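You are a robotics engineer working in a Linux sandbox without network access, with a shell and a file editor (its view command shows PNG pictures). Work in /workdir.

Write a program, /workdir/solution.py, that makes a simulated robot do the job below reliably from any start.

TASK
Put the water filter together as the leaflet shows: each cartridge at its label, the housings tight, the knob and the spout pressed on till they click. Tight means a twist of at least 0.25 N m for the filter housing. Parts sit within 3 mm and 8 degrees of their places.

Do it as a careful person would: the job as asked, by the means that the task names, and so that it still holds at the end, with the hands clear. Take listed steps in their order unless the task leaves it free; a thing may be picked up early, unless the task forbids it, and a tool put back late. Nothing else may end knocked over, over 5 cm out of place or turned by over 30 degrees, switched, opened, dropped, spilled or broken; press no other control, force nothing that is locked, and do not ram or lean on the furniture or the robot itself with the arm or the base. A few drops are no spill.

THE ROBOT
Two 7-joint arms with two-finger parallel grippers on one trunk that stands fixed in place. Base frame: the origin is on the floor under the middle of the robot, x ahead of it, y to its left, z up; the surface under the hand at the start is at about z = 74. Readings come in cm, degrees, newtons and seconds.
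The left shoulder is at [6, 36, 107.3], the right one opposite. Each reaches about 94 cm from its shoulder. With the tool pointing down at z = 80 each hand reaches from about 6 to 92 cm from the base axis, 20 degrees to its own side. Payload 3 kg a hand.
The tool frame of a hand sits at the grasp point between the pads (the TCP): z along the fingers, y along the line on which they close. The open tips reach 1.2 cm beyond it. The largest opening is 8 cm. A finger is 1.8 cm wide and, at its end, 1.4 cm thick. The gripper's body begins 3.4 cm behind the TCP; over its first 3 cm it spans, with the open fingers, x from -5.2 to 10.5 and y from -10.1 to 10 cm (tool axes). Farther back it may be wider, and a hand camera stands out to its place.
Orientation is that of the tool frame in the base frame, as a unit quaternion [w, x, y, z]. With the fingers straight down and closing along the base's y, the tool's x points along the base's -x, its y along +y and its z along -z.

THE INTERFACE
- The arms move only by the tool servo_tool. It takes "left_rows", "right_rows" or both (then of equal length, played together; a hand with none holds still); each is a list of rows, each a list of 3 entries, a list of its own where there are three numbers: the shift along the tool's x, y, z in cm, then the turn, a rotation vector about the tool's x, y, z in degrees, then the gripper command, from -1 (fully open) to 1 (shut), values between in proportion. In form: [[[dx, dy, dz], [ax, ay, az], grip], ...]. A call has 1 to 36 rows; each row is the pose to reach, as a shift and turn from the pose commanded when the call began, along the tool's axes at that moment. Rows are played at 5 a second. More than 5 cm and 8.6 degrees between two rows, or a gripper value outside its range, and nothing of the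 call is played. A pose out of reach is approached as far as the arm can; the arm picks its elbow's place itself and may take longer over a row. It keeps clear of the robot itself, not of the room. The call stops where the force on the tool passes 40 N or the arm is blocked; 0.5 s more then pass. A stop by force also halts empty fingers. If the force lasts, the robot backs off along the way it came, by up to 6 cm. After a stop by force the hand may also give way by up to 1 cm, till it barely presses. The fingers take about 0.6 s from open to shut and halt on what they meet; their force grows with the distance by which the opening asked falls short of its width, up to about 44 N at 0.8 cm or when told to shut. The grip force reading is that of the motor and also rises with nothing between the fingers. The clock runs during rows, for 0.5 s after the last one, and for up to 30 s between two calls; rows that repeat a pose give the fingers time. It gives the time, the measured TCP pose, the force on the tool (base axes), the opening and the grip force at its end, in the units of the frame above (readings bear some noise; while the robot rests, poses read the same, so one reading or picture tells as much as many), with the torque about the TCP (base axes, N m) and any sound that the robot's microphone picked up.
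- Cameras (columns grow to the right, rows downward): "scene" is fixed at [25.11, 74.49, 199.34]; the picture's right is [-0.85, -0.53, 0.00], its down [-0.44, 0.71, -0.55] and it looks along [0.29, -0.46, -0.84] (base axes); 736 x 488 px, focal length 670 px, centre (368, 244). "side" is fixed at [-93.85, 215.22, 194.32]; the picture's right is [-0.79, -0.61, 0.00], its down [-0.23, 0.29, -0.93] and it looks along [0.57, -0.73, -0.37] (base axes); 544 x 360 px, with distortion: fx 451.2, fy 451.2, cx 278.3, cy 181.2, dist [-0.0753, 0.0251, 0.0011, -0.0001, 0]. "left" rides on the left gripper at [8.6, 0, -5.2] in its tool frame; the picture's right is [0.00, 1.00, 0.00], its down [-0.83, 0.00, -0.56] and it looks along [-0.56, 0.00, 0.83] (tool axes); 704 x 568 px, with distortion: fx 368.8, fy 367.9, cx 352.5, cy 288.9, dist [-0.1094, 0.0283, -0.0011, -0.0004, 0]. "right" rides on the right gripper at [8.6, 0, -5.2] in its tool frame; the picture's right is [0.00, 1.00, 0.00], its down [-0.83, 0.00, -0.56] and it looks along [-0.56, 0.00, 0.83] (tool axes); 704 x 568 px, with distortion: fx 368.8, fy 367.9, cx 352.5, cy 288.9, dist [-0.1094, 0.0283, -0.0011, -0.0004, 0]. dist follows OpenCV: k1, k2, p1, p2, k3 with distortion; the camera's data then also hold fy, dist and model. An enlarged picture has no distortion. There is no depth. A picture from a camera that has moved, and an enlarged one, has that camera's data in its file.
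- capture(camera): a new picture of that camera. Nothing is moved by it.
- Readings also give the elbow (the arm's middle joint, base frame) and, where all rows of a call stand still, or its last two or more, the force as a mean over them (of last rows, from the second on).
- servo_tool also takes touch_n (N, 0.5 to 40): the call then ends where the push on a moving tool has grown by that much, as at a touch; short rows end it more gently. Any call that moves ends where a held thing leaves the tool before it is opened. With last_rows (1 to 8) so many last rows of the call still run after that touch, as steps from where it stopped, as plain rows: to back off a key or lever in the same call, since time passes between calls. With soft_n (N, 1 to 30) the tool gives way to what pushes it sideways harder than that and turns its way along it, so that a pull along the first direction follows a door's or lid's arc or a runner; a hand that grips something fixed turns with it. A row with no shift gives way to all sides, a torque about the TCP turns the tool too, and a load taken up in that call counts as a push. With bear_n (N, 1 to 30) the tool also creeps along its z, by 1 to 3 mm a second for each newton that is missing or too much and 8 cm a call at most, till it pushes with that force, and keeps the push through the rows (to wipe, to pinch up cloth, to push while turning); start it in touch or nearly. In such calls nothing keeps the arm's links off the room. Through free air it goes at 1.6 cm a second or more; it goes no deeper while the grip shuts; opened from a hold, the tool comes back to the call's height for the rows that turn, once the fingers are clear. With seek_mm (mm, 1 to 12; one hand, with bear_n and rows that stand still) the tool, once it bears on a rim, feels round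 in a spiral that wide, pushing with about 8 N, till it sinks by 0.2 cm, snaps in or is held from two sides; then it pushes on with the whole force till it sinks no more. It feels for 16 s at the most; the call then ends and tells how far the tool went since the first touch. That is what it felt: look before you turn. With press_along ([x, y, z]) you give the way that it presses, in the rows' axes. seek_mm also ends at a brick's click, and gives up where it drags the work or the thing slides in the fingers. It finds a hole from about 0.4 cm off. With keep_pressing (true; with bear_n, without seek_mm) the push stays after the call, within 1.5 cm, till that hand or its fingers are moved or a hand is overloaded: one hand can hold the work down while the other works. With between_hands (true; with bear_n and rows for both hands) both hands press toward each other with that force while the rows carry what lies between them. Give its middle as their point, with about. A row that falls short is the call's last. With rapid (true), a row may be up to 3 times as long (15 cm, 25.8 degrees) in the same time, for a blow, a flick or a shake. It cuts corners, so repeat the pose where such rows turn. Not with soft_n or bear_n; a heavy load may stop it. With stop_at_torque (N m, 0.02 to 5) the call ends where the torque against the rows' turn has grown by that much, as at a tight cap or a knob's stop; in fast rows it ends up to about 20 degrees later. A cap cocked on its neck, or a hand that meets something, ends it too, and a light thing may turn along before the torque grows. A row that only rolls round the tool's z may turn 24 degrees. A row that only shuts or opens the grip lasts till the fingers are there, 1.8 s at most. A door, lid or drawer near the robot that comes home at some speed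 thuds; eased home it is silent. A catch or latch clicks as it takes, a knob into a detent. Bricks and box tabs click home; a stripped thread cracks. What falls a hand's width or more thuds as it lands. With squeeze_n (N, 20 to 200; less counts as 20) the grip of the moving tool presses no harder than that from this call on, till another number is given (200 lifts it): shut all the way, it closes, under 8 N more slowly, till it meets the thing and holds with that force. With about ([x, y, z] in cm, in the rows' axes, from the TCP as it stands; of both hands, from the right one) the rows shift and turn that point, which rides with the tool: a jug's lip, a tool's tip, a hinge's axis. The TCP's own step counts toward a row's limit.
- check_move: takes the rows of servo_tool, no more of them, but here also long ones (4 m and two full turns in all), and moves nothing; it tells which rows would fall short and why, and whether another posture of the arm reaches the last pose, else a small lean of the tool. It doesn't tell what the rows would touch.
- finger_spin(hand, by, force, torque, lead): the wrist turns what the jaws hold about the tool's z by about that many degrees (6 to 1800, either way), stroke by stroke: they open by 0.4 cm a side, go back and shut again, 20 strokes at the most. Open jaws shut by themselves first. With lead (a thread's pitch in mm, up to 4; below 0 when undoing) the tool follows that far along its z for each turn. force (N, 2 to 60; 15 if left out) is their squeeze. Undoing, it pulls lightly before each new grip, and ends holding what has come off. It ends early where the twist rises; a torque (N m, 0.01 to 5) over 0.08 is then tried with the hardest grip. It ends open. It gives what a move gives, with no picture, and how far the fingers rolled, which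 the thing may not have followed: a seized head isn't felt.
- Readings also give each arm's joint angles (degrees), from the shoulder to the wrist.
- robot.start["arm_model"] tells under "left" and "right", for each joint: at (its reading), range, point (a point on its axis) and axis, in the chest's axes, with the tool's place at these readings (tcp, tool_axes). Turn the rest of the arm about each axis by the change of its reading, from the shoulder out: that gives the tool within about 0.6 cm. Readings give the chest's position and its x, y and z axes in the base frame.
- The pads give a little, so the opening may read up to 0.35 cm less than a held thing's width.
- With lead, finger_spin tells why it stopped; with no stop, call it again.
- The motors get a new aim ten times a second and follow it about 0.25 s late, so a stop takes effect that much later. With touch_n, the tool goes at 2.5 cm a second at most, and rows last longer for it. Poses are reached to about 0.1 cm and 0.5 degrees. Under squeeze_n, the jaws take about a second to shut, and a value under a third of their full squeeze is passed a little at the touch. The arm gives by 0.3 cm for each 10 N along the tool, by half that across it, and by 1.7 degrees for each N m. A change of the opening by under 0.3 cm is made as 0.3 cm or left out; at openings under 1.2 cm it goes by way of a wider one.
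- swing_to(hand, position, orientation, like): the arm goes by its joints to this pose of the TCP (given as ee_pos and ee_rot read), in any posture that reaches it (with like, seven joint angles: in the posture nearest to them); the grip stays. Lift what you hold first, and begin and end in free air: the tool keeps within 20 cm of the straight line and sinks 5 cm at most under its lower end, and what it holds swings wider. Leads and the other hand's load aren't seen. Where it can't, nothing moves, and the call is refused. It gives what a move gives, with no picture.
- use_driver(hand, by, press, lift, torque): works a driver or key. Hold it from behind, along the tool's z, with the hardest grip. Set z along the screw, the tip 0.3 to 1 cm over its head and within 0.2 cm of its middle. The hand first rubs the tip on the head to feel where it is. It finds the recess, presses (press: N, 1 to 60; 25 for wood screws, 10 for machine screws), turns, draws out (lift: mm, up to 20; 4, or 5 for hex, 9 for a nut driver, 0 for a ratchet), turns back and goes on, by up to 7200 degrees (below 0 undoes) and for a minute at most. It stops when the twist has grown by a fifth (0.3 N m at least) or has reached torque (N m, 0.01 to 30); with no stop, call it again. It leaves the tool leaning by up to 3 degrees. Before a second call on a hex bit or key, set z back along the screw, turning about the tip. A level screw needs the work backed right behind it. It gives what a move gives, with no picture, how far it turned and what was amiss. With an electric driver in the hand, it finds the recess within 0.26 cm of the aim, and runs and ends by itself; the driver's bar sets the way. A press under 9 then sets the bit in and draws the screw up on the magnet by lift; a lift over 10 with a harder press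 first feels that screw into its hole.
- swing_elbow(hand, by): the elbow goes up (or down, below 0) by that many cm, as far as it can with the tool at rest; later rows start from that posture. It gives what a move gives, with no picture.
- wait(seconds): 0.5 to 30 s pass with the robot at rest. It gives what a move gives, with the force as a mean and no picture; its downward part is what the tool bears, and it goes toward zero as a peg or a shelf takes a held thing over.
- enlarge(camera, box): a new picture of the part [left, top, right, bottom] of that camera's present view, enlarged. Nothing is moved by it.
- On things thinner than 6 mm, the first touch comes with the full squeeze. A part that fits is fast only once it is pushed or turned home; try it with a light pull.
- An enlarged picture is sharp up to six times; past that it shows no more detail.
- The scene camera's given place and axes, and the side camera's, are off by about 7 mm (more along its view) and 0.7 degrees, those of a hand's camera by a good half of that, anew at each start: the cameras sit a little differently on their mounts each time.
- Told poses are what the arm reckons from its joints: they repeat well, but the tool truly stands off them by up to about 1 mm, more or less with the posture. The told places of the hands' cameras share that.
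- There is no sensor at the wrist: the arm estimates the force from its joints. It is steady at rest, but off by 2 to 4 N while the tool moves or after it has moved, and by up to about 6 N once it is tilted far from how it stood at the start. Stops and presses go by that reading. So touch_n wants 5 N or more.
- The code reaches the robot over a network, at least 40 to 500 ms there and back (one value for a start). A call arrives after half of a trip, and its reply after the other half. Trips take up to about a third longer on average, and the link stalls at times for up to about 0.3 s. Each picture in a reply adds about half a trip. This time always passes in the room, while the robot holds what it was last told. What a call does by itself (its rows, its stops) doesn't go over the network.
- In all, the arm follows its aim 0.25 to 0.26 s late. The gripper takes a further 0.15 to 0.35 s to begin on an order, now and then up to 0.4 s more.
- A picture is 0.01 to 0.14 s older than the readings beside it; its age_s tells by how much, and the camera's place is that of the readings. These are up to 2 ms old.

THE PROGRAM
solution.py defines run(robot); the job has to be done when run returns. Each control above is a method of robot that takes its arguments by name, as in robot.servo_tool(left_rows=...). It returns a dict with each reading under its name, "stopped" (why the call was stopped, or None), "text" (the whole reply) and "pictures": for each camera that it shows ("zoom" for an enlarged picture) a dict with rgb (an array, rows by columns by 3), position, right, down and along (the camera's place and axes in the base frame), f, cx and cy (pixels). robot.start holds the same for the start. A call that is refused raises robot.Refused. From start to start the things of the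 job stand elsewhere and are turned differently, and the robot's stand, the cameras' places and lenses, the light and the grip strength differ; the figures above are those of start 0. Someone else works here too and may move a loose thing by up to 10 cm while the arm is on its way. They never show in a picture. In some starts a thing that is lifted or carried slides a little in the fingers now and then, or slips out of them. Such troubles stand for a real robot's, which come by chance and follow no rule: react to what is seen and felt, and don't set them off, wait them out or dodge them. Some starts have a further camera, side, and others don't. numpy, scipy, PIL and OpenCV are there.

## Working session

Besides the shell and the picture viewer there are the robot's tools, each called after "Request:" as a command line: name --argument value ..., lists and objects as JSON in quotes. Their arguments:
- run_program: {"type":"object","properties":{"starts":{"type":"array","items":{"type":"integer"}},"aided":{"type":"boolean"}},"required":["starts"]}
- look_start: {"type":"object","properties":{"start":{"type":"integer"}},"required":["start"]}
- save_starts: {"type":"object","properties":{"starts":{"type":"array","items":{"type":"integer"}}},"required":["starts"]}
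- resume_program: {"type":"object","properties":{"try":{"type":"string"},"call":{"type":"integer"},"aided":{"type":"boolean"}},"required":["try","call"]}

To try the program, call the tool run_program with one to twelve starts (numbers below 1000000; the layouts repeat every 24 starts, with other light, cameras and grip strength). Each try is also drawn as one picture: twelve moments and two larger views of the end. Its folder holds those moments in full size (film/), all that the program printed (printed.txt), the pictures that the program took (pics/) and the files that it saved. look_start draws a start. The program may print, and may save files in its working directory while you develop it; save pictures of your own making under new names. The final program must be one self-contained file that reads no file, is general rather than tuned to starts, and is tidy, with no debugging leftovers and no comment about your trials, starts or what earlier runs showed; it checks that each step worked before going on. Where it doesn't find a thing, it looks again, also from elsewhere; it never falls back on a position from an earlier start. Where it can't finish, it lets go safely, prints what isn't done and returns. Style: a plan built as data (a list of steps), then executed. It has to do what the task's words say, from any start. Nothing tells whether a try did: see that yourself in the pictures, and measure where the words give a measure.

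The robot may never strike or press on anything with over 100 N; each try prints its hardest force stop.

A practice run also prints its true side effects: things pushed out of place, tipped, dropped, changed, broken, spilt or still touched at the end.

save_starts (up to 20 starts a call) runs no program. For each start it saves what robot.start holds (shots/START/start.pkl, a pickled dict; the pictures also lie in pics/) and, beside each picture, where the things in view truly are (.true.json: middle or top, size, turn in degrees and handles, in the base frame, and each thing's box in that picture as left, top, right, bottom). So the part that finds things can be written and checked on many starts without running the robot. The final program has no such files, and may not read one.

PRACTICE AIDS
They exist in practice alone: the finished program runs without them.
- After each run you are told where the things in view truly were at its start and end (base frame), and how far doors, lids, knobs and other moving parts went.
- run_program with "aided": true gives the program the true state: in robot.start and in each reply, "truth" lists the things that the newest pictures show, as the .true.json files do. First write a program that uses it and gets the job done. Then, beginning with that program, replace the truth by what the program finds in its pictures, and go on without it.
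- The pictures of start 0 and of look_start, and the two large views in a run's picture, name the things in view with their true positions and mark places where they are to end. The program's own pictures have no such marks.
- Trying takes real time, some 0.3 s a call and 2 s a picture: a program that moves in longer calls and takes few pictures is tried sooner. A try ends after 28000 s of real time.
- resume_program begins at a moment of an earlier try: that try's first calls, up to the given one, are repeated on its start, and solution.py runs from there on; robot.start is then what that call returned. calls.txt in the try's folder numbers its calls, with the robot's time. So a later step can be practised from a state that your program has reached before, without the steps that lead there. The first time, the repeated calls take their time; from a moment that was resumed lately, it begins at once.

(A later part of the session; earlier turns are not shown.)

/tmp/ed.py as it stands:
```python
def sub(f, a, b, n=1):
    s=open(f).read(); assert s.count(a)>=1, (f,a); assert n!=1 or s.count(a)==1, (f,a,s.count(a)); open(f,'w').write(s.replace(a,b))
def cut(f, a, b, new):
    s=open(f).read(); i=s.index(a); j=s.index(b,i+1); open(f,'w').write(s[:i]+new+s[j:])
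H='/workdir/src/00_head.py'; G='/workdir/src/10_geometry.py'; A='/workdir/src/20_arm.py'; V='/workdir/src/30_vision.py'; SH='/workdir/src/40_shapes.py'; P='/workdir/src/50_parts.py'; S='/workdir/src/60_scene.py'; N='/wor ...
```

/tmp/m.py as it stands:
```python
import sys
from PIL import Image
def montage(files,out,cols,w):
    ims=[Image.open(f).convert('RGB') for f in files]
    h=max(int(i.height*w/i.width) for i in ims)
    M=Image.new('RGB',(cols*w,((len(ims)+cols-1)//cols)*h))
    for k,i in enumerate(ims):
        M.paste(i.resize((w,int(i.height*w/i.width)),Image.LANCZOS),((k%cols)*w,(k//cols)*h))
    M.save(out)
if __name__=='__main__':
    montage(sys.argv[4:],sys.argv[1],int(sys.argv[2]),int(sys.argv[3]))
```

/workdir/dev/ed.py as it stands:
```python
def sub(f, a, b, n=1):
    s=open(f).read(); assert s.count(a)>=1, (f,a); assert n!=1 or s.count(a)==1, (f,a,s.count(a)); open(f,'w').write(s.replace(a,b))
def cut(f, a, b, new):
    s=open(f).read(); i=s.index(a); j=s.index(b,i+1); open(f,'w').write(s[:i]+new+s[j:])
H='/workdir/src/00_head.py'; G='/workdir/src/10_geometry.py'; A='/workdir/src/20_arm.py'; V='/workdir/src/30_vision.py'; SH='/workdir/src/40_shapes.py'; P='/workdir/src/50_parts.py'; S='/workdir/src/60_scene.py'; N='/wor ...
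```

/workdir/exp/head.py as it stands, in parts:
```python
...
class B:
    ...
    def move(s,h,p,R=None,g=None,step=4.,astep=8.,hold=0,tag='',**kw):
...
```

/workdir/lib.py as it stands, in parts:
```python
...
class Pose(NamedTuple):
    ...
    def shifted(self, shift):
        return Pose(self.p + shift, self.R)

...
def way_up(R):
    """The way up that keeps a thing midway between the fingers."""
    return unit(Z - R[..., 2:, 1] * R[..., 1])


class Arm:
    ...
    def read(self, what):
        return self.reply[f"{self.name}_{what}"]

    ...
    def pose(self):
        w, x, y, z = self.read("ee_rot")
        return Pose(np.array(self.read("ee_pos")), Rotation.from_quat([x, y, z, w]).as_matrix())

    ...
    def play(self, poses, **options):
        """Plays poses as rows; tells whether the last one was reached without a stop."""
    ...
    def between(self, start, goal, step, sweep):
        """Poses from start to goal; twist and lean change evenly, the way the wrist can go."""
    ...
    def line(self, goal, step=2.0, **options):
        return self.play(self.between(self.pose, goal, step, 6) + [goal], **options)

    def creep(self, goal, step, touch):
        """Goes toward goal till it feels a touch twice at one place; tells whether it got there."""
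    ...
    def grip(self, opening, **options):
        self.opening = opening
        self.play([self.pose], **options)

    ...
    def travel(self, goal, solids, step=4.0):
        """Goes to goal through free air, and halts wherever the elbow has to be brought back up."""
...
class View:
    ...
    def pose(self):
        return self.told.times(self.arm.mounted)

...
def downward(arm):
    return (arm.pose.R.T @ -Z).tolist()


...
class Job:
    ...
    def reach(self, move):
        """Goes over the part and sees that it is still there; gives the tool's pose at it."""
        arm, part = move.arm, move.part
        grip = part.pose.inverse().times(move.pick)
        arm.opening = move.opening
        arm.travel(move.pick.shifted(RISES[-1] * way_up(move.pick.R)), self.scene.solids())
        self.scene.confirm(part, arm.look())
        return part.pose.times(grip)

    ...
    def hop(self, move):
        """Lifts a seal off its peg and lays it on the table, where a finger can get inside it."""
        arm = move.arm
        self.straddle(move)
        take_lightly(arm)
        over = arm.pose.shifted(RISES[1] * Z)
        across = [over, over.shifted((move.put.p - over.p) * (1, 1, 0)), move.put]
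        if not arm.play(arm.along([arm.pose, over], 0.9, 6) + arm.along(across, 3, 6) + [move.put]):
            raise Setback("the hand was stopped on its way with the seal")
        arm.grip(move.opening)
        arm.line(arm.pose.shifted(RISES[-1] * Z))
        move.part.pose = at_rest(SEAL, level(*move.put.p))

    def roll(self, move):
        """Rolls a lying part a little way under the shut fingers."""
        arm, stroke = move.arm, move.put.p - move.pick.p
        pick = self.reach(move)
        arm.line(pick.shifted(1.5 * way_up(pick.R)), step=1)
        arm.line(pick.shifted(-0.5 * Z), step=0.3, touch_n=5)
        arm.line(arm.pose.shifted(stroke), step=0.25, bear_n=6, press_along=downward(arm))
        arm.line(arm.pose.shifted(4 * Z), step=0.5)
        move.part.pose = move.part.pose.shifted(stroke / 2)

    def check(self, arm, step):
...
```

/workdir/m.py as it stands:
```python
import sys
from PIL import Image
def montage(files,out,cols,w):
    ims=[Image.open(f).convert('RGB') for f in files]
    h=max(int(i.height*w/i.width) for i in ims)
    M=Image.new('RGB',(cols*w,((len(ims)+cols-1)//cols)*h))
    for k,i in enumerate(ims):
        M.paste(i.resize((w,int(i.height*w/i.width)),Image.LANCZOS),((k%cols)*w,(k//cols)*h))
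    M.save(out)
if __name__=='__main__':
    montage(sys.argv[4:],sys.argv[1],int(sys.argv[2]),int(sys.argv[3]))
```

Request:
run_program --starts '[21,13,18]' --aided true

```text
start 21: the program ran to its end; ended at 2247 s after 955 calls; force stops 3, the hardest at 40 N; side effects: none; picture: runs/038_start21/film.png
truly, at the start (base frame, cm): filter base middle [72.3, -2.2, 77.1], turned -93.0 degrees; housing seal middle [64.8, 39.0, 76.3], turned -86.0 degrees; sediment cartridge middle [86.9, 33.5, 78.7], turned -148.0 degrees; housing seal middle [65.5, 30.5, 76.3], turned -86.0 degrees; carbon cartridge middle [85.4, 26.8, 78.7], turned -112.0 degrees; housing seal middle [66.1, 22.0, 76.3], turned -86.0 degrees; mineral cartridge middle [85.8, 42.8, 78.7], turned 135.0 degrees; spout collar middle [76.6, -41.3, 75.9], turned -135.0 degrees; filter housing middle [76.9, -24.6, 80.8], turned -90.0 degrees; filter housing middle [91.0, -29.3, 76.9], turned -162.0 degrees; filter housing middle [68.5, -59.1, 76.9], turned 90.0 degrees; flow knob middle [58.4, -21.6, 75.4], turned -94.0 degrees; swivel spout middle [65.7, -41.0, 83.2], turned -90.0 degrees; cartridge board middle [70.4, 30.9, 75.2], turned -86.0 degrees; housing board middle [71.5, -33.5, 76.3], turned -90.0 degrees
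truly, at the end (base frame, cm): filter base middle [72.3, -2.3, 77.1], turned -96.0 degrees; housing seal middle [64.8, 39.0, 76.3], turned -86.0 degrees; sediment cartridge middle [86.9, 33.5, 78.7], turned -148.0 degrees; housing seal middle [65.5, 30.5, 76.3], turned -86.0 degrees; carbon cartridge middle [85.4, 26.8, 78.7], turned -112.0 degrees; housing seal middle [66.1, 22.0, 76.3], turned -86.0 degrees; mineral cartridge middle [85.8, 42.8, 78.7], turned 135.0 degrees; spout collar middle [76.4, -40.9, 75.9], turned -136.0 degrees; filter housing middle [72.7, 1.2, 83.5], turned 69.0 degrees; filter housing middle [73.6, 9.6, 83.5], turned -55.0 degrees; filter housing middle [71.8, -7.3, 83.5], turned 36.0 degrees; flow knob middle [58.4, -21.6, 75.4], turned -94.0 degrees; swivel spout middle [66.0, -38.4, 83.2], turned -124.0 degrees
housing tight on neck 3: the right hand has no free way to [ 68. -59.  87.]
housing tight on neck 3: the right hand was stopped on its way: stopped in row 10 (right hand): the force on the tool passed its limit at 40 N (the readings are from after the stop); the commanded pose is now the measured one
housing tight on neck 3: the right hand has no free way to [ 68. -59.  87.]
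housing tight on neck 3: the right hand was stopped on its way: stopped in row 10 (right hand): the force on the tool passed its limit at 40 N (the readings are from after the stop); the commanded pose is now the measured one
housing tight on neck 3: the right hand was stopped on its way: stopped in row 7 (right hand): the force on the tool passed its limit at 40 N (the readings are from after the stop); the commanded pose is now the measured one

start 13: the program ran to its end; ended at 942 s after 398 calls; force stops 0; side effects: none; picture: runs/038_start13/film.png
truly, at the start (base frame, cm): filter base middle [63.7, -5.1, 77.1], turned -91.0 degrees; housing seal middle [62.4, 33.5, 76.3], turned -90.0 degrees; sediment cartridge middle [75.1, 22.9, 79.9], turned -9.0 degrees; housing seal middle [62.4, 25.0, 76.3], turned -90.0 degrees; carbon cartridge middle [74.2, 13.2, 79.9], turned -91.0 degrees; housing seal middle [62.4, 16.5, 76.3], turned -90.0 degrees; mineral cartridge middle [81.0, 26.2, 78.7], turned -5.0 degrees; spout collar middle [52.8, -21.9, 74.7], turned 3.0 degrees; filter housing middle [82.9, -31.5, 76.9], turned -129.0 degrees; filter housing middle [82.0, -41.3, 77.6], turned 32.0 degrees; filter housing middle [72.0, -54.2, 76.9], turned 135.0 degrees; flow knob middle [65.5, -28.9, 76.3], turned -107.0 degrees; swivel spout middle [63.6, -44.2, 83.2], turned -88.0 degrees; cartridge board middle [67.4, 25.0, 75.2], turned -90.0 degrees; housing board middle [69.1, -36.5, 76.3], turned -88.0 degrees; water filter leaflet middle [91.0, -4.2, 87.3], turned -88.0 degrees
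truly, at the end (base frame, cm): filter base middle [63.6, -5.4, 77.1], turned -96.0 degrees; housing seal middle [62.4, 33.5, 76.3], turned -90.0 degrees; sediment cartridge middle [75.1, 22.9, 79.9], turned -9.0 degrees; housing seal middle [62.4, 25.0, 76.3], turned -90.0 degrees; carbon cartridge middle [74.2, 13.2, 79.9], turned -91.0 degrees; housing seal middle [62.4, 16.5, 76.3], turned -90.0 degrees; mineral cartridge middle [81.0, 26.2, 78.7], turned -5.0 degrees; spout collar middle [52.8, -21.9, 74.7], turned 3.0 degrees; filter housing middle [63.9, -1.9, 83.5], turned -103.0 degrees; filter housing middle [63.0, -10.4, 83.5], turned -123.0 degrees; filter housing middle [64.9, 6.5, 83.5], turned -75.0 degrees; flow knob middle [65.5, -28.9, 76.3], turned -107.0 degrees; swivel spout middle [63.6, -44.2, 83.2], turned -88.0 degrees
housing tight on neck 1: the housing is not where it was

start 18: the program ran to its end; ended at 734 s after 288 calls; force stops 0; side effects: none; picture: runs/038_start18/film.png
truly, at the start (base frame, cm): filter base middle [66.4, -1.5, 77.1], turned -90.0 degrees; housing seal middle [62.3, 40.4, 76.3], turned -90.0 degrees; sediment cartridge middle [83.7, 25.7, 75.9], turned 90.0 degrees; housing seal middle [62.3, 31.9, 76.3], turned -90.0 degrees; carbon cartridge middle [70.4, 21.0, 79.9], turned 162.0 degrees; housing seal middle [62.3, 23.4, 76.3], turned -90.0 degrees; mineral cartridge middle [82.3, 35.2, 78.7], turned 156.0 degrees; spout collar middle [54.8, -24.7, 74.7], turned -159.0 degrees; filter housing middle [68.8, -22.3, 78.1], turned 176.0 degrees; filter housing middle [75.1, -32.5, 78.1], turned 83.0 degrees; filter housing middle [76.3, -49.8, 76.9], turned 174.0 degrees;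 flow knob middle [63.1, -30.6, 76.3], turned -69.0 degrees; swivel spout middle [61.6, -40.5, 83.2], turned -90.0 degrees; housing board middle [67.4, -33.0, 76.3], turned -90.0 degrees; cartridge board middle [67.3, 31.9, 75.2], turned -90.0 degrees; water filter leaflet middle [89.7, -0.5, 87.3], turned -91.0 degrees
truly, at the end (base frame, cm): filter base middle [66.1, -1.3, 77.1], turned -95.0 degrees; housing seal middle [62.3, 40.4, 76.3], turned -90.0 degrees; sediment cartridge middle [83.7, 25.7, 75.9], turned 90.0 degrees; housing seal middle [62.3, 31.9, 76.3], turned -90.0 degrees; carbon cartridge middle [70.4, 21.0, 79.9], turned 162.0 degrees; housing seal middle [62.3, 23.4, 76.3], turned -90.0 degrees; mineral cartridge middle [82.3, 35.2, 78.7], turned 156.0 degrees; spout collar middle [54.8, -24.7, 74.7], turned -159.0 degrees; filter housing middle [66.4, 2.2, 83.5], turned 53.0 degrees; filter housing middle [67.2, 10.6, 83.5], turned 160.0 degrees; filter housing middle [65.7, -6.3, 83.5], turned 108.0 degrees; flow knob middle [63.1, -30.6, 76.3], turned -69.0 degrees; swivel spout middle [61.6, -40.5, 83.2], turned -90.0 degrees
```

```bash
cd /workdir; for s in 21 13 18; do tail -1 runs/038_start$s/log.txt; done; c=$(grep '!!!' runs/038_start21/log.txt | head -1 | awk '{print substr($2,2)}'); awk -v a=$((c-14)) '{c=substr($2,2)+0; if(c>=a) print}' runs/038_start21/log.txt | grep "move \|!!!\|limit\|check_move\|track housing\|bear_n\|confirm" | sed 's/  */ /g; s/stopped in row/row/; s/(right hand).*//; s/TRUE d//; s/yaw.*//' | cut -c1-175 | head -64
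```

```text
 2247 c955  END real 4504 cpu 514
  942 c398  END real 1963 cpu 119
  734 c288  END real 1583 cpu 82
 513 c201 move roll right housing [ 68.43 -59.36 76.85] cost 21.3 pick[tw -75 lean 34] put[tw -75 lean 34] [ 67.58 -56.73 81.41] 3.9s
 531 c210 track housing [ 68.49 -59.27 76.85] tilt 90  [0.01 0.17 0.05] tilt 89 
 531 c210 move roll right housing [ 68.49 -59.27 76.85] cost 21.4 pick[tw -75 lean 34] put[tw -75 lean 34] [ 67.67 -56.65 81.41] 3.4s
 531 c210 !!! housing tight on neck 3: the right hand has no free way to [ 68. -59. 87.]
 587 c245 move roll right housing [ 68.42 -59.36 76.85] cost 34.1 pick[tw -59 lean 45] put[tw -59 lean 45] [ 68.26 -56.66 81.71] 3.1s
 611 c251 track housing [ 68.47 -59.22 76.85] tilt 90  [0.03 0.12 0.05] tilt 89 
 611 c251 move roll right housing [ 68.47 -59.22 76.85] cost 29.1 pick[tw -75 lean 45] put[tw -75 lean 45] [ 68.32 -56.52 81.72] 3.2s
 621 c254 fit confirm housing [254] share 0.45 moved [0.01 0.12 0. ] [0. 0. 0.26] at [ 68.48 -59.1 76.85]  [0.02 0. 0.05] tilt 89 
 629 c257 servo r {'bear_n': 6, 'press_along': [0.41, 0.58, 0.7]} [ 69.23 -56.26 81.61] F [3.2, -0.8, 2.2] w 0.0 gf 21.8 
 631 c258 move roll right housing [ 68.5 -57.65 76.85] cost 24.4 pick[tw -90 lean 45] put[tw -90 lean 45] [ 72.27 -53.81 81.54] 4.3s
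 645 c265 track housing [ 68.49 -59.18 76.85] tilt 90  [0.01 0.08 0.05] tilt 89 
 645 c265 move roll right housing [ 68.49 -59.18 76.85] cost 29.1 pick[tw -75 lean 45] put[tw -75 lean 45] [ 68.33 -56.48 81.72] 4.6s
 658 c269 fit confirm housing [269] share 0.45 moved [0.03 0.09 0. ] [0. 0. 0.05] at [ 68.52 -59.1 76.85]  [-0.02 -0. 0.05] tilt 89 
 666 c272 servo r {'bear_n': 6, 'press_along': [0.41, 0.58, 0.71]} [ 69.14 -56.26 81.57] F [4.3, -1.5, 2.5] w 0.0 gf 23.0 
 668 c273 move roll right housing [ 68.53 -57.65 76.85] cost 27.8 pick[tw -104 lean 45] put[tw -104 lean 45] [ 72.09 -53.48 81.43] 4.8s
 684 c281 track housing [ 68.49 -59.18 76.85] tilt 90  [0.01 0.08 0.05] tilt 89 
 684 c281 move roll right housing [ 68.49 -59.18 76.85] cost 29.1 pick[tw -75 lean 45] put[tw -75 lean 45] [ 68.33 -56.48 81.72] 4.5s
 694 c284 fit confirm housing [284] share 0.46 moved [-0.01 0.1 0. ] [0. 0. 0.22] at [ 68.48 -59.09 76.85]  [ 0.02 -0.01 0.05] tilt 89 
 701 c287 servo r {'bear_n': 6, 'press_along': [0.41, 0.58, 0.7]} [ 69.14 -56.32 81.47] F [3.2, -2.3, 2.0] w 0.0 gf 14.2 
 704 c288 move roll right housing [ 68.49 -57.64 76.85] cost 24.4 pick[tw -89 lean 45] put[tw -90 lean 45] [ 72.26 -53.8 81.54] 4.5s
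 718 c295 track housing [ 68.5 -59.21 76.85] tilt 90  [0. 0.11 0.05] tilt 89 
 718 c295 move roll right housing [ 68.5 -59.21 76.85] cost 29.1 pick[tw -75 lean 45] put[tw -75 lean 45] [ 68.34 -56.51 81.72] 4.1s
 727 c297 servo r {} [ 71.76 -59.06 87.44] F [4.0, 0.4, 0.9] w 0.99 gf 0.2 row 10 
 727 c297 travel failed: the right hand was stopped on its way: row 10 
 727 c297 !!! housing tight on neck 3: the right hand was stopped on its way: row 10 
 784 c337 move roll right housing [ 68.42 -59.35 76.85] cost 43.6 pick[tw -75 lean 34] put[tw -75 lean 34] [ 67.58 -56.73 81.41] 4.3s
 811 c343 track housing [ 68.47 -59.2 76.85] tilt 90  [0.03 0.1 0.05] tilt 89 
 811 c343 move roll right housing [ 68.47 -59.2 76.85] cost 43.6 pick[tw -75 lean 34] put[tw -75 lean 34] [ 67.6 -56.57 81.41] 3.8s
 811 c343 !!! housing tight on neck 3: the right hand has no free way to [ 68. -59. 87.]
 868 c378 move roll right housing [ 68.44 -59.38 76.85] cost 54.1 pick[tw -59 lean 45] put[tw -59 lean 45] [ 68.28 -56.68 81.71] 3.6s
 896 c385 track housing [ 68.48 -59.26 76.85] tilt 90  [0.02 0.16 0.05] tilt 89 
 896 c385 move roll right housing [ 68.48 -59.26 76.85] cost 51.2 pick[tw -75 lean 45] put[tw -75 lean 45] [ 68.35 -56.56 81.72] 3.3s
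 906 c388 fit confirm housing [388] share 0.43 moved [-0.01 0.15 0. ] [0. 0. 0.56] at [ 68.47 -59.11 76.85]  [0.03 0.01 0.05] tilt 89 
 913 c391 servo r {'bear_n': 6, 'press_along': [0.41, 0.58, 0.7]} [ 69.21 -56.39 81.9 ] F [3.4, -1.0, 2.6] w 0.0 gf 22.8 
 916 c392 move roll right housing [ 68.49 -57.66 76.85] cost 34.6 pick[tw -105 lean 45] put[tw -105 lean 45] [ 72.05 -53.49 81.43] 4.0s
 929 c399 track housing [ 68.49 -59.18 76.85] tilt 90  [0.01 0.08 0.05] tilt 89 
 929 c399 move roll right housing [ 68.49 -59.18 76.85] cost 51.2 pick[tw -75 lean 45] put[tw -75 lean 45] [ 68.33 -56.48 81.72] 3.9s
 939 c402 fit confirm housing [402] share 0.45 moved [0.01 0.09 0. ] [0. 0. 0.1] at [ 68.5 -59.09 76.85]  [ 0. -0.01 0.05] tilt 89 
 946 c405 servo r {'bear_n': 6, 'press_along': [0.41, 0.58, 0.71]} [ 69.19 -56.33 81.71] F [3.1, -0.9, 1.3] w 0.0 gf 22.3 
 949 c406 move roll right housing [ 68.51 -57.64 76.85] cost 34.6 pick[tw -104 lean 45] put[tw -105 lean 45] [ 72.07 -53.48 81.43] 4.0s
 962 c413 track housing [ 68.49 -59.19 76.85] tilt 90  [0.01 0.09 0.05] tilt 89 
 962 c413 move roll right housing [ 68.49 -59.19 76.85] cost 51.2 pick[tw -75 lean 45] put[tw -75 lean 45] [ 68.33 -56.49 81.72] 5.0s
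 976 c417 fit confirm housing [417] share 0.45 moved [-0.02 0.07 0. ] [0. 0. 0.13] at [ 68.47 -59.12 76.85]  [0.03 0.02 0.05] tilt 89 
 983 c420 servo r {'bear_n': 6, 'press_along': [0.42, 0.58, 0.7]} [ 69.18 -56.37 81.76] F [3.5, -1.6, 3.7] w 0.0 gf 20.8 
 986 c421 move roll right housing [ 68.48 -57.67 76.85] cost 41.0 pick[tw -90 lean 45] put[tw -90 lean 45] [ 72.25 -53.82 81.54] 3.7s
 1000 c429 track housing [ 68.48 -59.18 76.85] tilt 90  [0.02 0.08 0.05] tilt 89 
 1000 c429 move roll right housing [ 68.48 -59.18 76.85] cost 51.2 pick[tw -75 lean 45] put[tw -75 lean 45] [ 68.33 -56.48 81.72] 4.2s
 1011 c433 fit confirm housing [433] share 0.46 moved [0.02 0.09 0. ] [0. 0. 0.11] at [ 68.5 -59.09 76.85]  [-0. -0.01 0.05] tilt 89 
 1019 c436 servo r {'bear_n': 6, 'press_along': [0.41, 0.58, 0.7]} [ 69.2 -56.3 81.63] F [3.8, -1.0, 2.7] w 0.0 gf 22.1 
 1021 c437 move roll right housing [ 68.52 -57.64 76.85] cost 34.6 pick[tw -105 lean 45] put[tw -104 lean 45] [ 72.08 -53.48 81.43] 4.4s
 1036 c445 track housing [ 68.5 -59.21 76.85] tilt 90  [0. 0.11 0.05] tilt 89 
 1036 c445 move roll right housing [ 68.5 -59.21 76.85] cost 51.2 pick[tw -75 lean 45] put[tw -75 lean 45] [ 68.34 -56.51 81.72] 4.4s
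 1048 c449 fit confirm housing [449] share 0.45 moved [-0. 0.11 0. ] [0. 0. 0.2] at [ 68.49 -59.1 76.85]  [0.01 0. 0.05] tilt 89 
 1055 c452 servo r {'bear_n': 6, 'press_along': [0.42, 0.58, 0.7]} [ 69.22 -56.26 81.81] F [1.8, -1.2, 2.5] w 0.0 gf 18.5 
 1058 c453 move roll right housing [ 68.51 -57.65 76.85] cost 34.6 pick[tw -104 lean 45] put[tw -104 lean 45] [ 72.06 -53.48 81.43] 4.6s
 1073 c461 track housing [ 68.5 -59.2 76.85] tilt 90  [-0. 0.1 0.05] tilt 89 
 1073 c461 move roll right housing [ 68.5 -59.2 76.85] cost 51.2 pick[tw -75 lean 45] put[tw -75 lean 45] [ 68.35 -56.5 81.72] 4.4s
 1084 c465 fit confirm housing [465] share 0.45 moved [-0.01 0.11 0. ] [0. 0. 0.13] at [ 68.5 -59.09 76.85]  [ 0. -0.01 0.05] tilt 89 
 1092 c468 servo r {'bear_n': 6, 'press_along': [0.41, 0.58, 0.71]} [ 69.18 -56.27 81.83] F [3.8, -1.8, 2.6] w 0.0 gf 17.3 
 1094 c469 move roll right housing [ 68.51 -57.64 76.85] cost 34.6 pick[tw -104 lean 45] put[tw -104 lean 45] [ 72.06 -53.47 81.43] 4.6s
 1110 c477 track housing [ 68.47 -59.18 76.85] tilt 90  [0.03 0.08 0.05] tilt 89 
 1110 c477 move roll right housing [ 68.47 -59.18 76.85] cost 51.2 pick[tw -75 lean 45] put[tw -75 lean 45] [ 68.32 -56.48 81.72] 3.6s
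 1122 c481 fit confirm housing [481] share 0.45 moved [0.01 0.09 0. ] [0. 0. 0.32] at [ 68.49 -59.09 76.85]  [ 0.01 -0.01 0.05] tilt 89 
 1129 c484 servo r {'bear_n': 6, 'press_along': [0.42, 0.58, 0.7]} [ 69.31 -56.32 81.7 ] F [3.3, -0.8, 1.8] w 0.0 gf 22.5 
```

```bash
cd /workdir && awk '{c=substr($2,2)+0; if(c>=254 && c<=258) print}' runs/038_start21/log.txt | grep servo | sed 's/  */ /g; s/stopped in row/row/; s/(right hand).*//' | cut -c1-175; echo; awk '{c=substr($2,2)+0; if(c>484) print}' runs/038_start21/log.txt | grep "!!!\|limit\|track housing\|bear_n\|touch_n': 5" | sed 's/  */ /g; s/stopped in row/row/; s/(right hand).*//; s/TRUE d.*//; s/yaw.*//; s/.press_along[^}]*}//; s/servo r//' | cut -c1-110 | tail -32; echo; for s in 13 18; do grep "INJECT\|finge\|seek\|touch_n': 6" runs/038_start$s/log.txt | sed 's/  */ /g; s/stopped in row/row/; s/(.* hand).*//; s/{.hand[^}]*}//; s/.press_along[^}]*}//; s/the twist.*for/TIGHT/; s/w [0-9.]* gf [0-9.]*//' | cut -c1-150; done
```

```text
 625 c256 servo r {'touch_n': 5} [ 69.18 -59.1 82.98] F [3.0, 1.1, 2.2] w 0.0 gf 22.0 row 2 
 629 c257 servo r {'bear_n': 6, 'press_along': [0.41, 0.58, 0.7]} [ 69.23 -56.26 81.61] F [3.2, -0.8, 2.2] w 0.0 gf 21.8 

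 1553 c669 track housing [ 68.49 -59.19 76.85] tilt 90 
 1571 c675  {'touch_n': 5} [ 69.13 -59.09 82.95] F [2.3, 1.4, 1.4] w 0.0 gf 17.4 row 2 
 1574 c676  {'bear_n': 6,  [ 69.23 -56.37 81.87] F [3.3, -2.0, 2.8] w 0.0 gf 18.1 
 1590 c684 track housing [ 68.49 -59.2 76.85] tilt 90 
 1601 c686  {} [ 71.77 -59.05 87.06] F [3.8, -0.1, 3.9] w 0.96 gf 0.8 row 10 
 1601 c686 travel failed: the right hand was stopped on its way: row 10 
 1601 c686 !!! housing tight on neck 3: the right hand was stopped on its way: row 10 
 1677 c729 track housing [ 68.48 -59.22 76.85] tilt 90 
 1695 c738  {'touch_n': 5} [ 67.8 -59.1 82.72] F [2.0, 4.7, 0.6] w 0.0 gf 22.6 row 3 
 1698 c739  {'bear_n': 6,  [ 67.92 -56.42 81.66] F [2.3, -0.8, 0.6] w 0.0 gf 22.6 
 1712 c747 track housing [ 68.51 -59.2 76.85] tilt 90 
 1727 c753  {'touch_n': 5} [ 67.9 -59.06 82.81] F [2.5, -1.2, 1.3] w 0.0 gf 22.5 row 3 
 1730 c754  {'bear_n': 6,  [ 67.9 -56.23 81.69] F [1.2, -2.2, 1.9] w 0.0 gf 22.4 
 1745 c762 track housing [ 68.48 -59.2 76.85] tilt 90 
 1754 c764  {} [ 68.85 -59.08 88.11] F [1.7, 1.4, 3.7] w 0.99 gf 0.0 row 7 
 1754 c764 travel failed: the right hand was stopped on its way: row 7 
 1754 c764 !!! housing tight on neck 3: the right hand was stopped on its way: row 7 
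 1838 c808 track housing [ 68.48 -59.2 76.85] tilt 90 
 1853 c813  {'touch_n': 5} [ 68.59 -59.23 81.91] F [2.5, 0.8, 4.5] w 0.0 gf 18.0 
 1856 c814  {'bear_n': 6,  [ 68.85 -57.59 81.79] F [3.1, -0.3, 2.7] w 0.0 gf 18.5 row 11 
 1870 c822 track housing [ 68.49 -59.18 76.85] tilt 90 
 1888 c827  {'touch_n': 5} [ 68.51 -59.21 81.61] F [0.6, 0.2, 4.2] w 0.0 gf 19.8 
 1892 c828  {'bear_n': 6,  [ 68.48 -56.55 81.28] F [2.6, -0.8, 2.9] w 0.0 gf 20.0 
 1909 c836 track housing [ 68.41 -56.62 76.85] tilt 90 
 1926 c843  {'touch_n': 5} [ 69.79 -57.27 80.99] F [2.7, -1.3, 5.4] w 0.0 gf 18.4 
 1931 c844  {'bear_n': 6,  [ 69.92 -52.61 81.09] F [0.1, -1.1, 5.3] w 0.0 gf 18.1 
 1954 c855 track housing [ 68.44 -55.42 76.85] tilt 90 
 1973 c861  {'touch_n': 5} [ 68.88 -56.23 81.23] F [4.6, 0.4, 5.9] w 0.0 gf 22.9 
 1978 c862  {'bear_n': 6,  [ 68.93 -51.61 81.39] F [4.4, -0.3, 5.8] w 0.0 gf 22.7 
 2000 c871 track housing [ 68.5 -49.7 76.85] tilt 90 
 2054 c897 track housing [47.93 0.06 76.85] tilt 90 
 2109 c922 track housing [48.06 0.31 79.62] tilt 0 

 199 c112 servo r {'touch_n': 6} [44.83 0.73 78.57] F [3.8, 1.2, 0.6]  row 9 
 335 c190 INJECT [0.25 0. 0. ]
 341 c191 servo r {'touch_n': 6} [64.11 6.83 88.93] F [-3.0, -2.5, -3.0]  row 27 
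 392 c192 finge r  [64.17 6.86 88.5 ] F [1.0, -0.5, -2.0]  fingers rolled: 720.0
 417 c193 finge r  [64.22 6.8 88.43] F [0.6, 0.7, -1.8]  TIGHT fingers rolled: 163.0
 476 c227 servo r {'touch_n': 6} [45.02 -1.53 76.8 ] F [-0.2, 0.1, -1.3]  row 10 
 532 c254 servo l {'touch_n': 6} [44.95 0.11 84.27] F [-0.4, -1.0, -0.1]  row 9 
 580 c285 INJECT [-0. -0.35 -0. ]
 586 c286 servo r {'touch_n': 6} [63.79 -1.9 88.89] F [0.0, -2.0, -2.3]  row 26 
 638 c287 finge r  [63.83 -1.92 88.32] F [-1.6, -0.4, -1.8]  fingers rolled: 720.0
 664 c288 finge r  [63.93 -1.96 88.27] F [0.4, -0.1, -1.3]  TIGHT fingers rolled: 170.0
 732 c324 servo r {'touch_n': 6} [44.97 -1.67 76.75] F [-0.7, 0.1, 2.6]  
 790 c352 servo l {'touch_n': 6} [45.05 0.12 84.31] F [1.8, -1.0, 0.5]  row 9 
 839 c383 INJECT [0. 0. 0.]
 845 c384 servo r {'touch_n': 6} [ 63.22 -10.42 88.91] F [-0.9, 0.1, -0.6]  row 26 
 897 c385 finge r  [ 63.21 -10.47 88.4 ] F [0.4, -0.4, -1.4]  fingers rolled: 720.0
 924 c386 finge r  [ 63.13 -10.43 88.28] F [-1.0, -0.7, -2.0]  TIGHT fingers rolled: 191.0
 189 c107 servo r {'touch_n': 6} [48.6 -0.38 81.53] F [-5.0, -2.6, -2.3]  row 9 
 236 c135 INJECT [0.25 0. 0. ]
 242 c136 servo l {'touch_n': 6} [66.39 10.54 88.9 ] F [-2.1, 1.7, 0.2]  row 27 
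 285 c137 finge l  [66.4 10.58 88.46] F [0.0, 0.1, -0.8]  fingers rolled: 720.0
 310 c138 finge l  [66.5 10.53 88.35] F [0.5, -0.3, -0.8]  TIGHT fingers rolled: 166.0
 378 c175 servo r {'touch_n': 6} [48.2 -0.8 84.54] F [-1.6, -2.8, -0.8]  row 9 
 420 c201 INJECT [-0. -0.35 -0. ]
 427 c202 servo r {'touch_n': 6} [66.42 1.76 89.08] F [1.0, -2.0, -0.2]  row 27 
 433 c203 servo r {'bear_n': 8, 'seek_mm': 4,  [66.54 2.05 88.88] F [-3.2, -2.3, 0.0]  row 4 
 487 c204 finge r  [66.41 2.08 88.33] F [-2.1, -2.5, -1.0]  fingers rolled: 720.0
 514 c205 finge r  [66.36 2.08 88.2 ] F [-0.4, -2.7, -1.4]  TIGHT fingers rolled: 174.0
 586 c242 servo r {'touch_n': 6} [45.28 -0.8 78.42] F [-3.4, -3.4, -1.0]  row 10 
 634 c270 INJECT [0. 0. 0.]
 641 c271 servo l {'touch_n': 6} [65.78 -6.31 88.92] F [-0.1, 0.6, -0.6]  row 27 
 684 c272 finge l  [65.75 -6.27 88.48] F [0.1, 0.3, -0.4]  fingers rolled: 720.0
 710 c273 finge l  [65.73 -6.27 88.29] F [1.0, 0.3, -0.9]  TIGHT fingers rolled: 166.0
```

```bash
cd /workdir && python m.py v/a.jpg 2 640 runs/038_start21/d0254_confirm*.jpg runs/038_start21/film/06*.png; ls runs/038_start21/film | tr '\n' ' '
```

```text
00_0s.png 01_52s.png 02_89s.png 03_172s.png 04_356s.png 05_526s.png 06_808s.png 07_1063s.png 08_1308s.png 09_1617s.png 10_1892s.png 11_2247s.png 
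```

View /workdir/v/a.jpg

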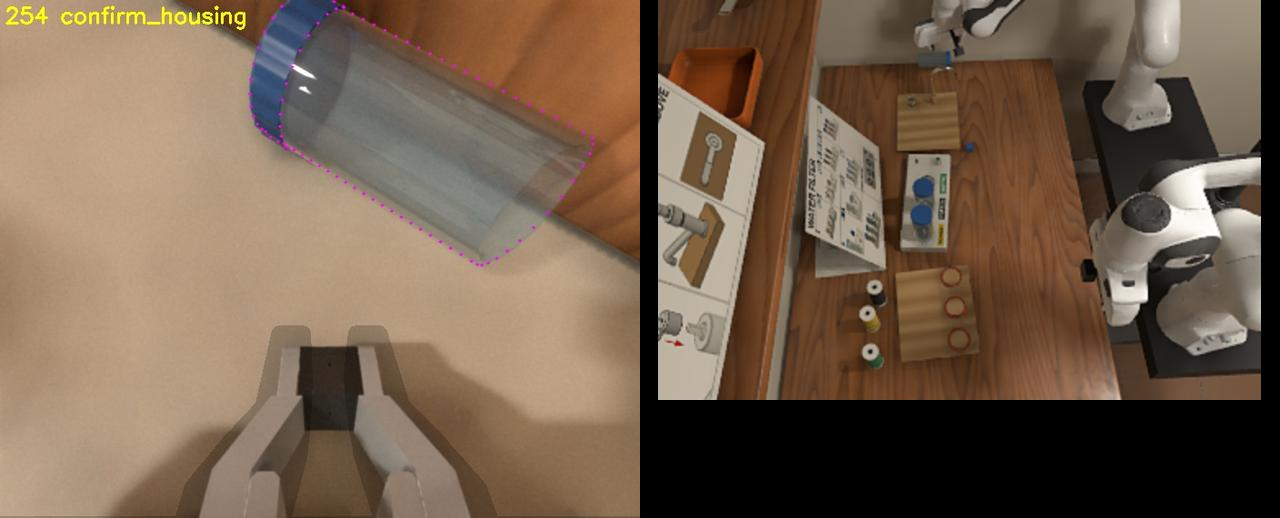

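```bash
cd /workdir && export OMP_NUM_THREADS=1 && python - <<'E'
exec(open('dev/ed.py').read())
sub(J,'''        arm.opening = move.opening
        arm.travel(move.pick.shifted''','''        arm.grip(move.opening)
        arm.travel(move.pick.shifted''')
sub(J,'''        arm.line(pick.shifted(1.5 * way_up(pick.R)), step=1)
        arm.line(pick.shifted(-0.5 * Z), step=0.3, touch_n=5)
        arm.line(arm.pose.shifted(stroke), step=0.25, bear_n=6, press_along=downward(arm))
''','''        arm.line(pick.shifted(1.5 * way_up(pick.R)), step=1)
        arm.line(pick.shifted(0.4 * Z), step=0.3)
        arm.creep(pick.shifted(-0.7 * Z), 0.2, 6)
        arm.play([arm.pose] * 4 + arm.between(arm.pose, arm.pose.shifted(stroke), 0.25, 6),
                 bear_n=7, press_along=downward(arm))
''')
E
grep -n "c81[2-4] \|c82[6-8] " runs/038_start21/log.txt | sed 's/  */ /g' | cut -c1-260; grep "move roll" runs/038_start21/log.txt | tail -8 | sed 's/  */ /g' | cut -c1-170;  grep -B4 '!!!' runs/038_start13/log.txt | sed 's/  */ /g' | cut -c1-170
```

```text
384: 1853 c813 servo r {'touch_n': 5} [ 68.59 -59.23 81.91] F [2.5, 0.8, 4.5] w 0.0 gf 18.0 
385: 1856 c814 servo r {'bear_n': 6, 'press_along': [0.46, 0.54, 0.71]} [ 68.85 -57.59 81.79] F [3.1, -0.3, 2.7] w 0.0 gf 18.5 stopped in row 11 (right hand): the arm was blocked (forearm on something outside); the co
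390: 1888 c827 servo r {'touch_n': 5} [ 68.51 -59.21 81.61] F [0.6, 0.2, 4.2] w 0.0 gf 19.8 
391: 1892 c828 servo r {'bear_n': 6, 'press_along': [0.46, 0.54, 0.71]} [ 68.48 -56.55 81.28] F [2.6, -0.8, 2.9] w 0.0 gf 20.0 
 1838 c808 move roll right housing [ 68.48 -59.2 76.85] cost 71.4 pick[tw -59 lean 45] put[tw -59 lean 45] [ 68.3 -56.49 81.71] 3.0s
 1858 c815 move roll right housing [ 68.52 -57.67 76.85] cost 45.5 pick[tw -104 lean 45] put[tw -104 lean 45] [ 72.06 -53.48 81.43] 2.9s
 1870 c822 move roll right housing [ 68.49 -59.18 76.85] cost 71.4 pick[tw -59 lean 45] put[tw -59 lean 45] [ 68.28 -56.48 81.71] 5.4s
 1894 c829 move roll right housing [ 68.5 -57.65 76.85] cost 45.6 pick[tw -104 lean 45] put[tw -104 lean 45] [ 72.04 -53.47 81.43] 5.2s
 1909 c836 move roll right housing [ 68.41 -56.62 76.85] cost 35.9 pick[tw -104 lean 35] put[tw -104 lean 35] [ 69.87 -52.72 81.38] 4.9s
 1934 c845 move roll right housing [ 68.44 -54.27 76.85] cost 15.5 pick[tw 119 lean 45] put[tw 120 lean 45] [ 68.73 -50.92 81.54] 3.0s
 1954 c855 move roll right housing [ 68.44 -55.42 76.85] cost 24.1 pick[tw 119 lean 55] put[tw 120 lean 55] [ 68.88 -51.83 81.56] 3.7s
 1980 c863 move roll right housing [ 68.47 -52.89 76.85] cost 15.3 pick[tw 135 lean 19] put[tw 134 lean 19] [ 68.19 -49.85 81.19] 3.8s
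 202 c114 travel failed: the right hand has no free way to [43. -0. 92.]
 202 c114 travel failed: the right hand has no free way to [45. -2. 92.]
 202 c114 travel failed: the right hand has no free way to [44. 2. 92.]
 202 c114 travel failed: the right hand has no free way to [49. -4. 91.]
 202 c114 !!! housing tight on neck 1: the housing is not where it was
```

```bash
cd /workdir; ls; cat build.sh; ./build.sh dev/log.py; wc -l solution.py; python -c "import ast;ast.parse(open('solution.py').read())"
```

```text
build.sh
dev
exp
lib.py
m.py
pics
runs
shots
solution.py
src
src_028
src_031
src_036
src_037
start0
v
#!/bin/bash
# usage: build.sh [dev tail files]
cd /workdir; cat src/*.py > lib.py; cat lib.py "$@" > solution.py
2317 solution.py
```

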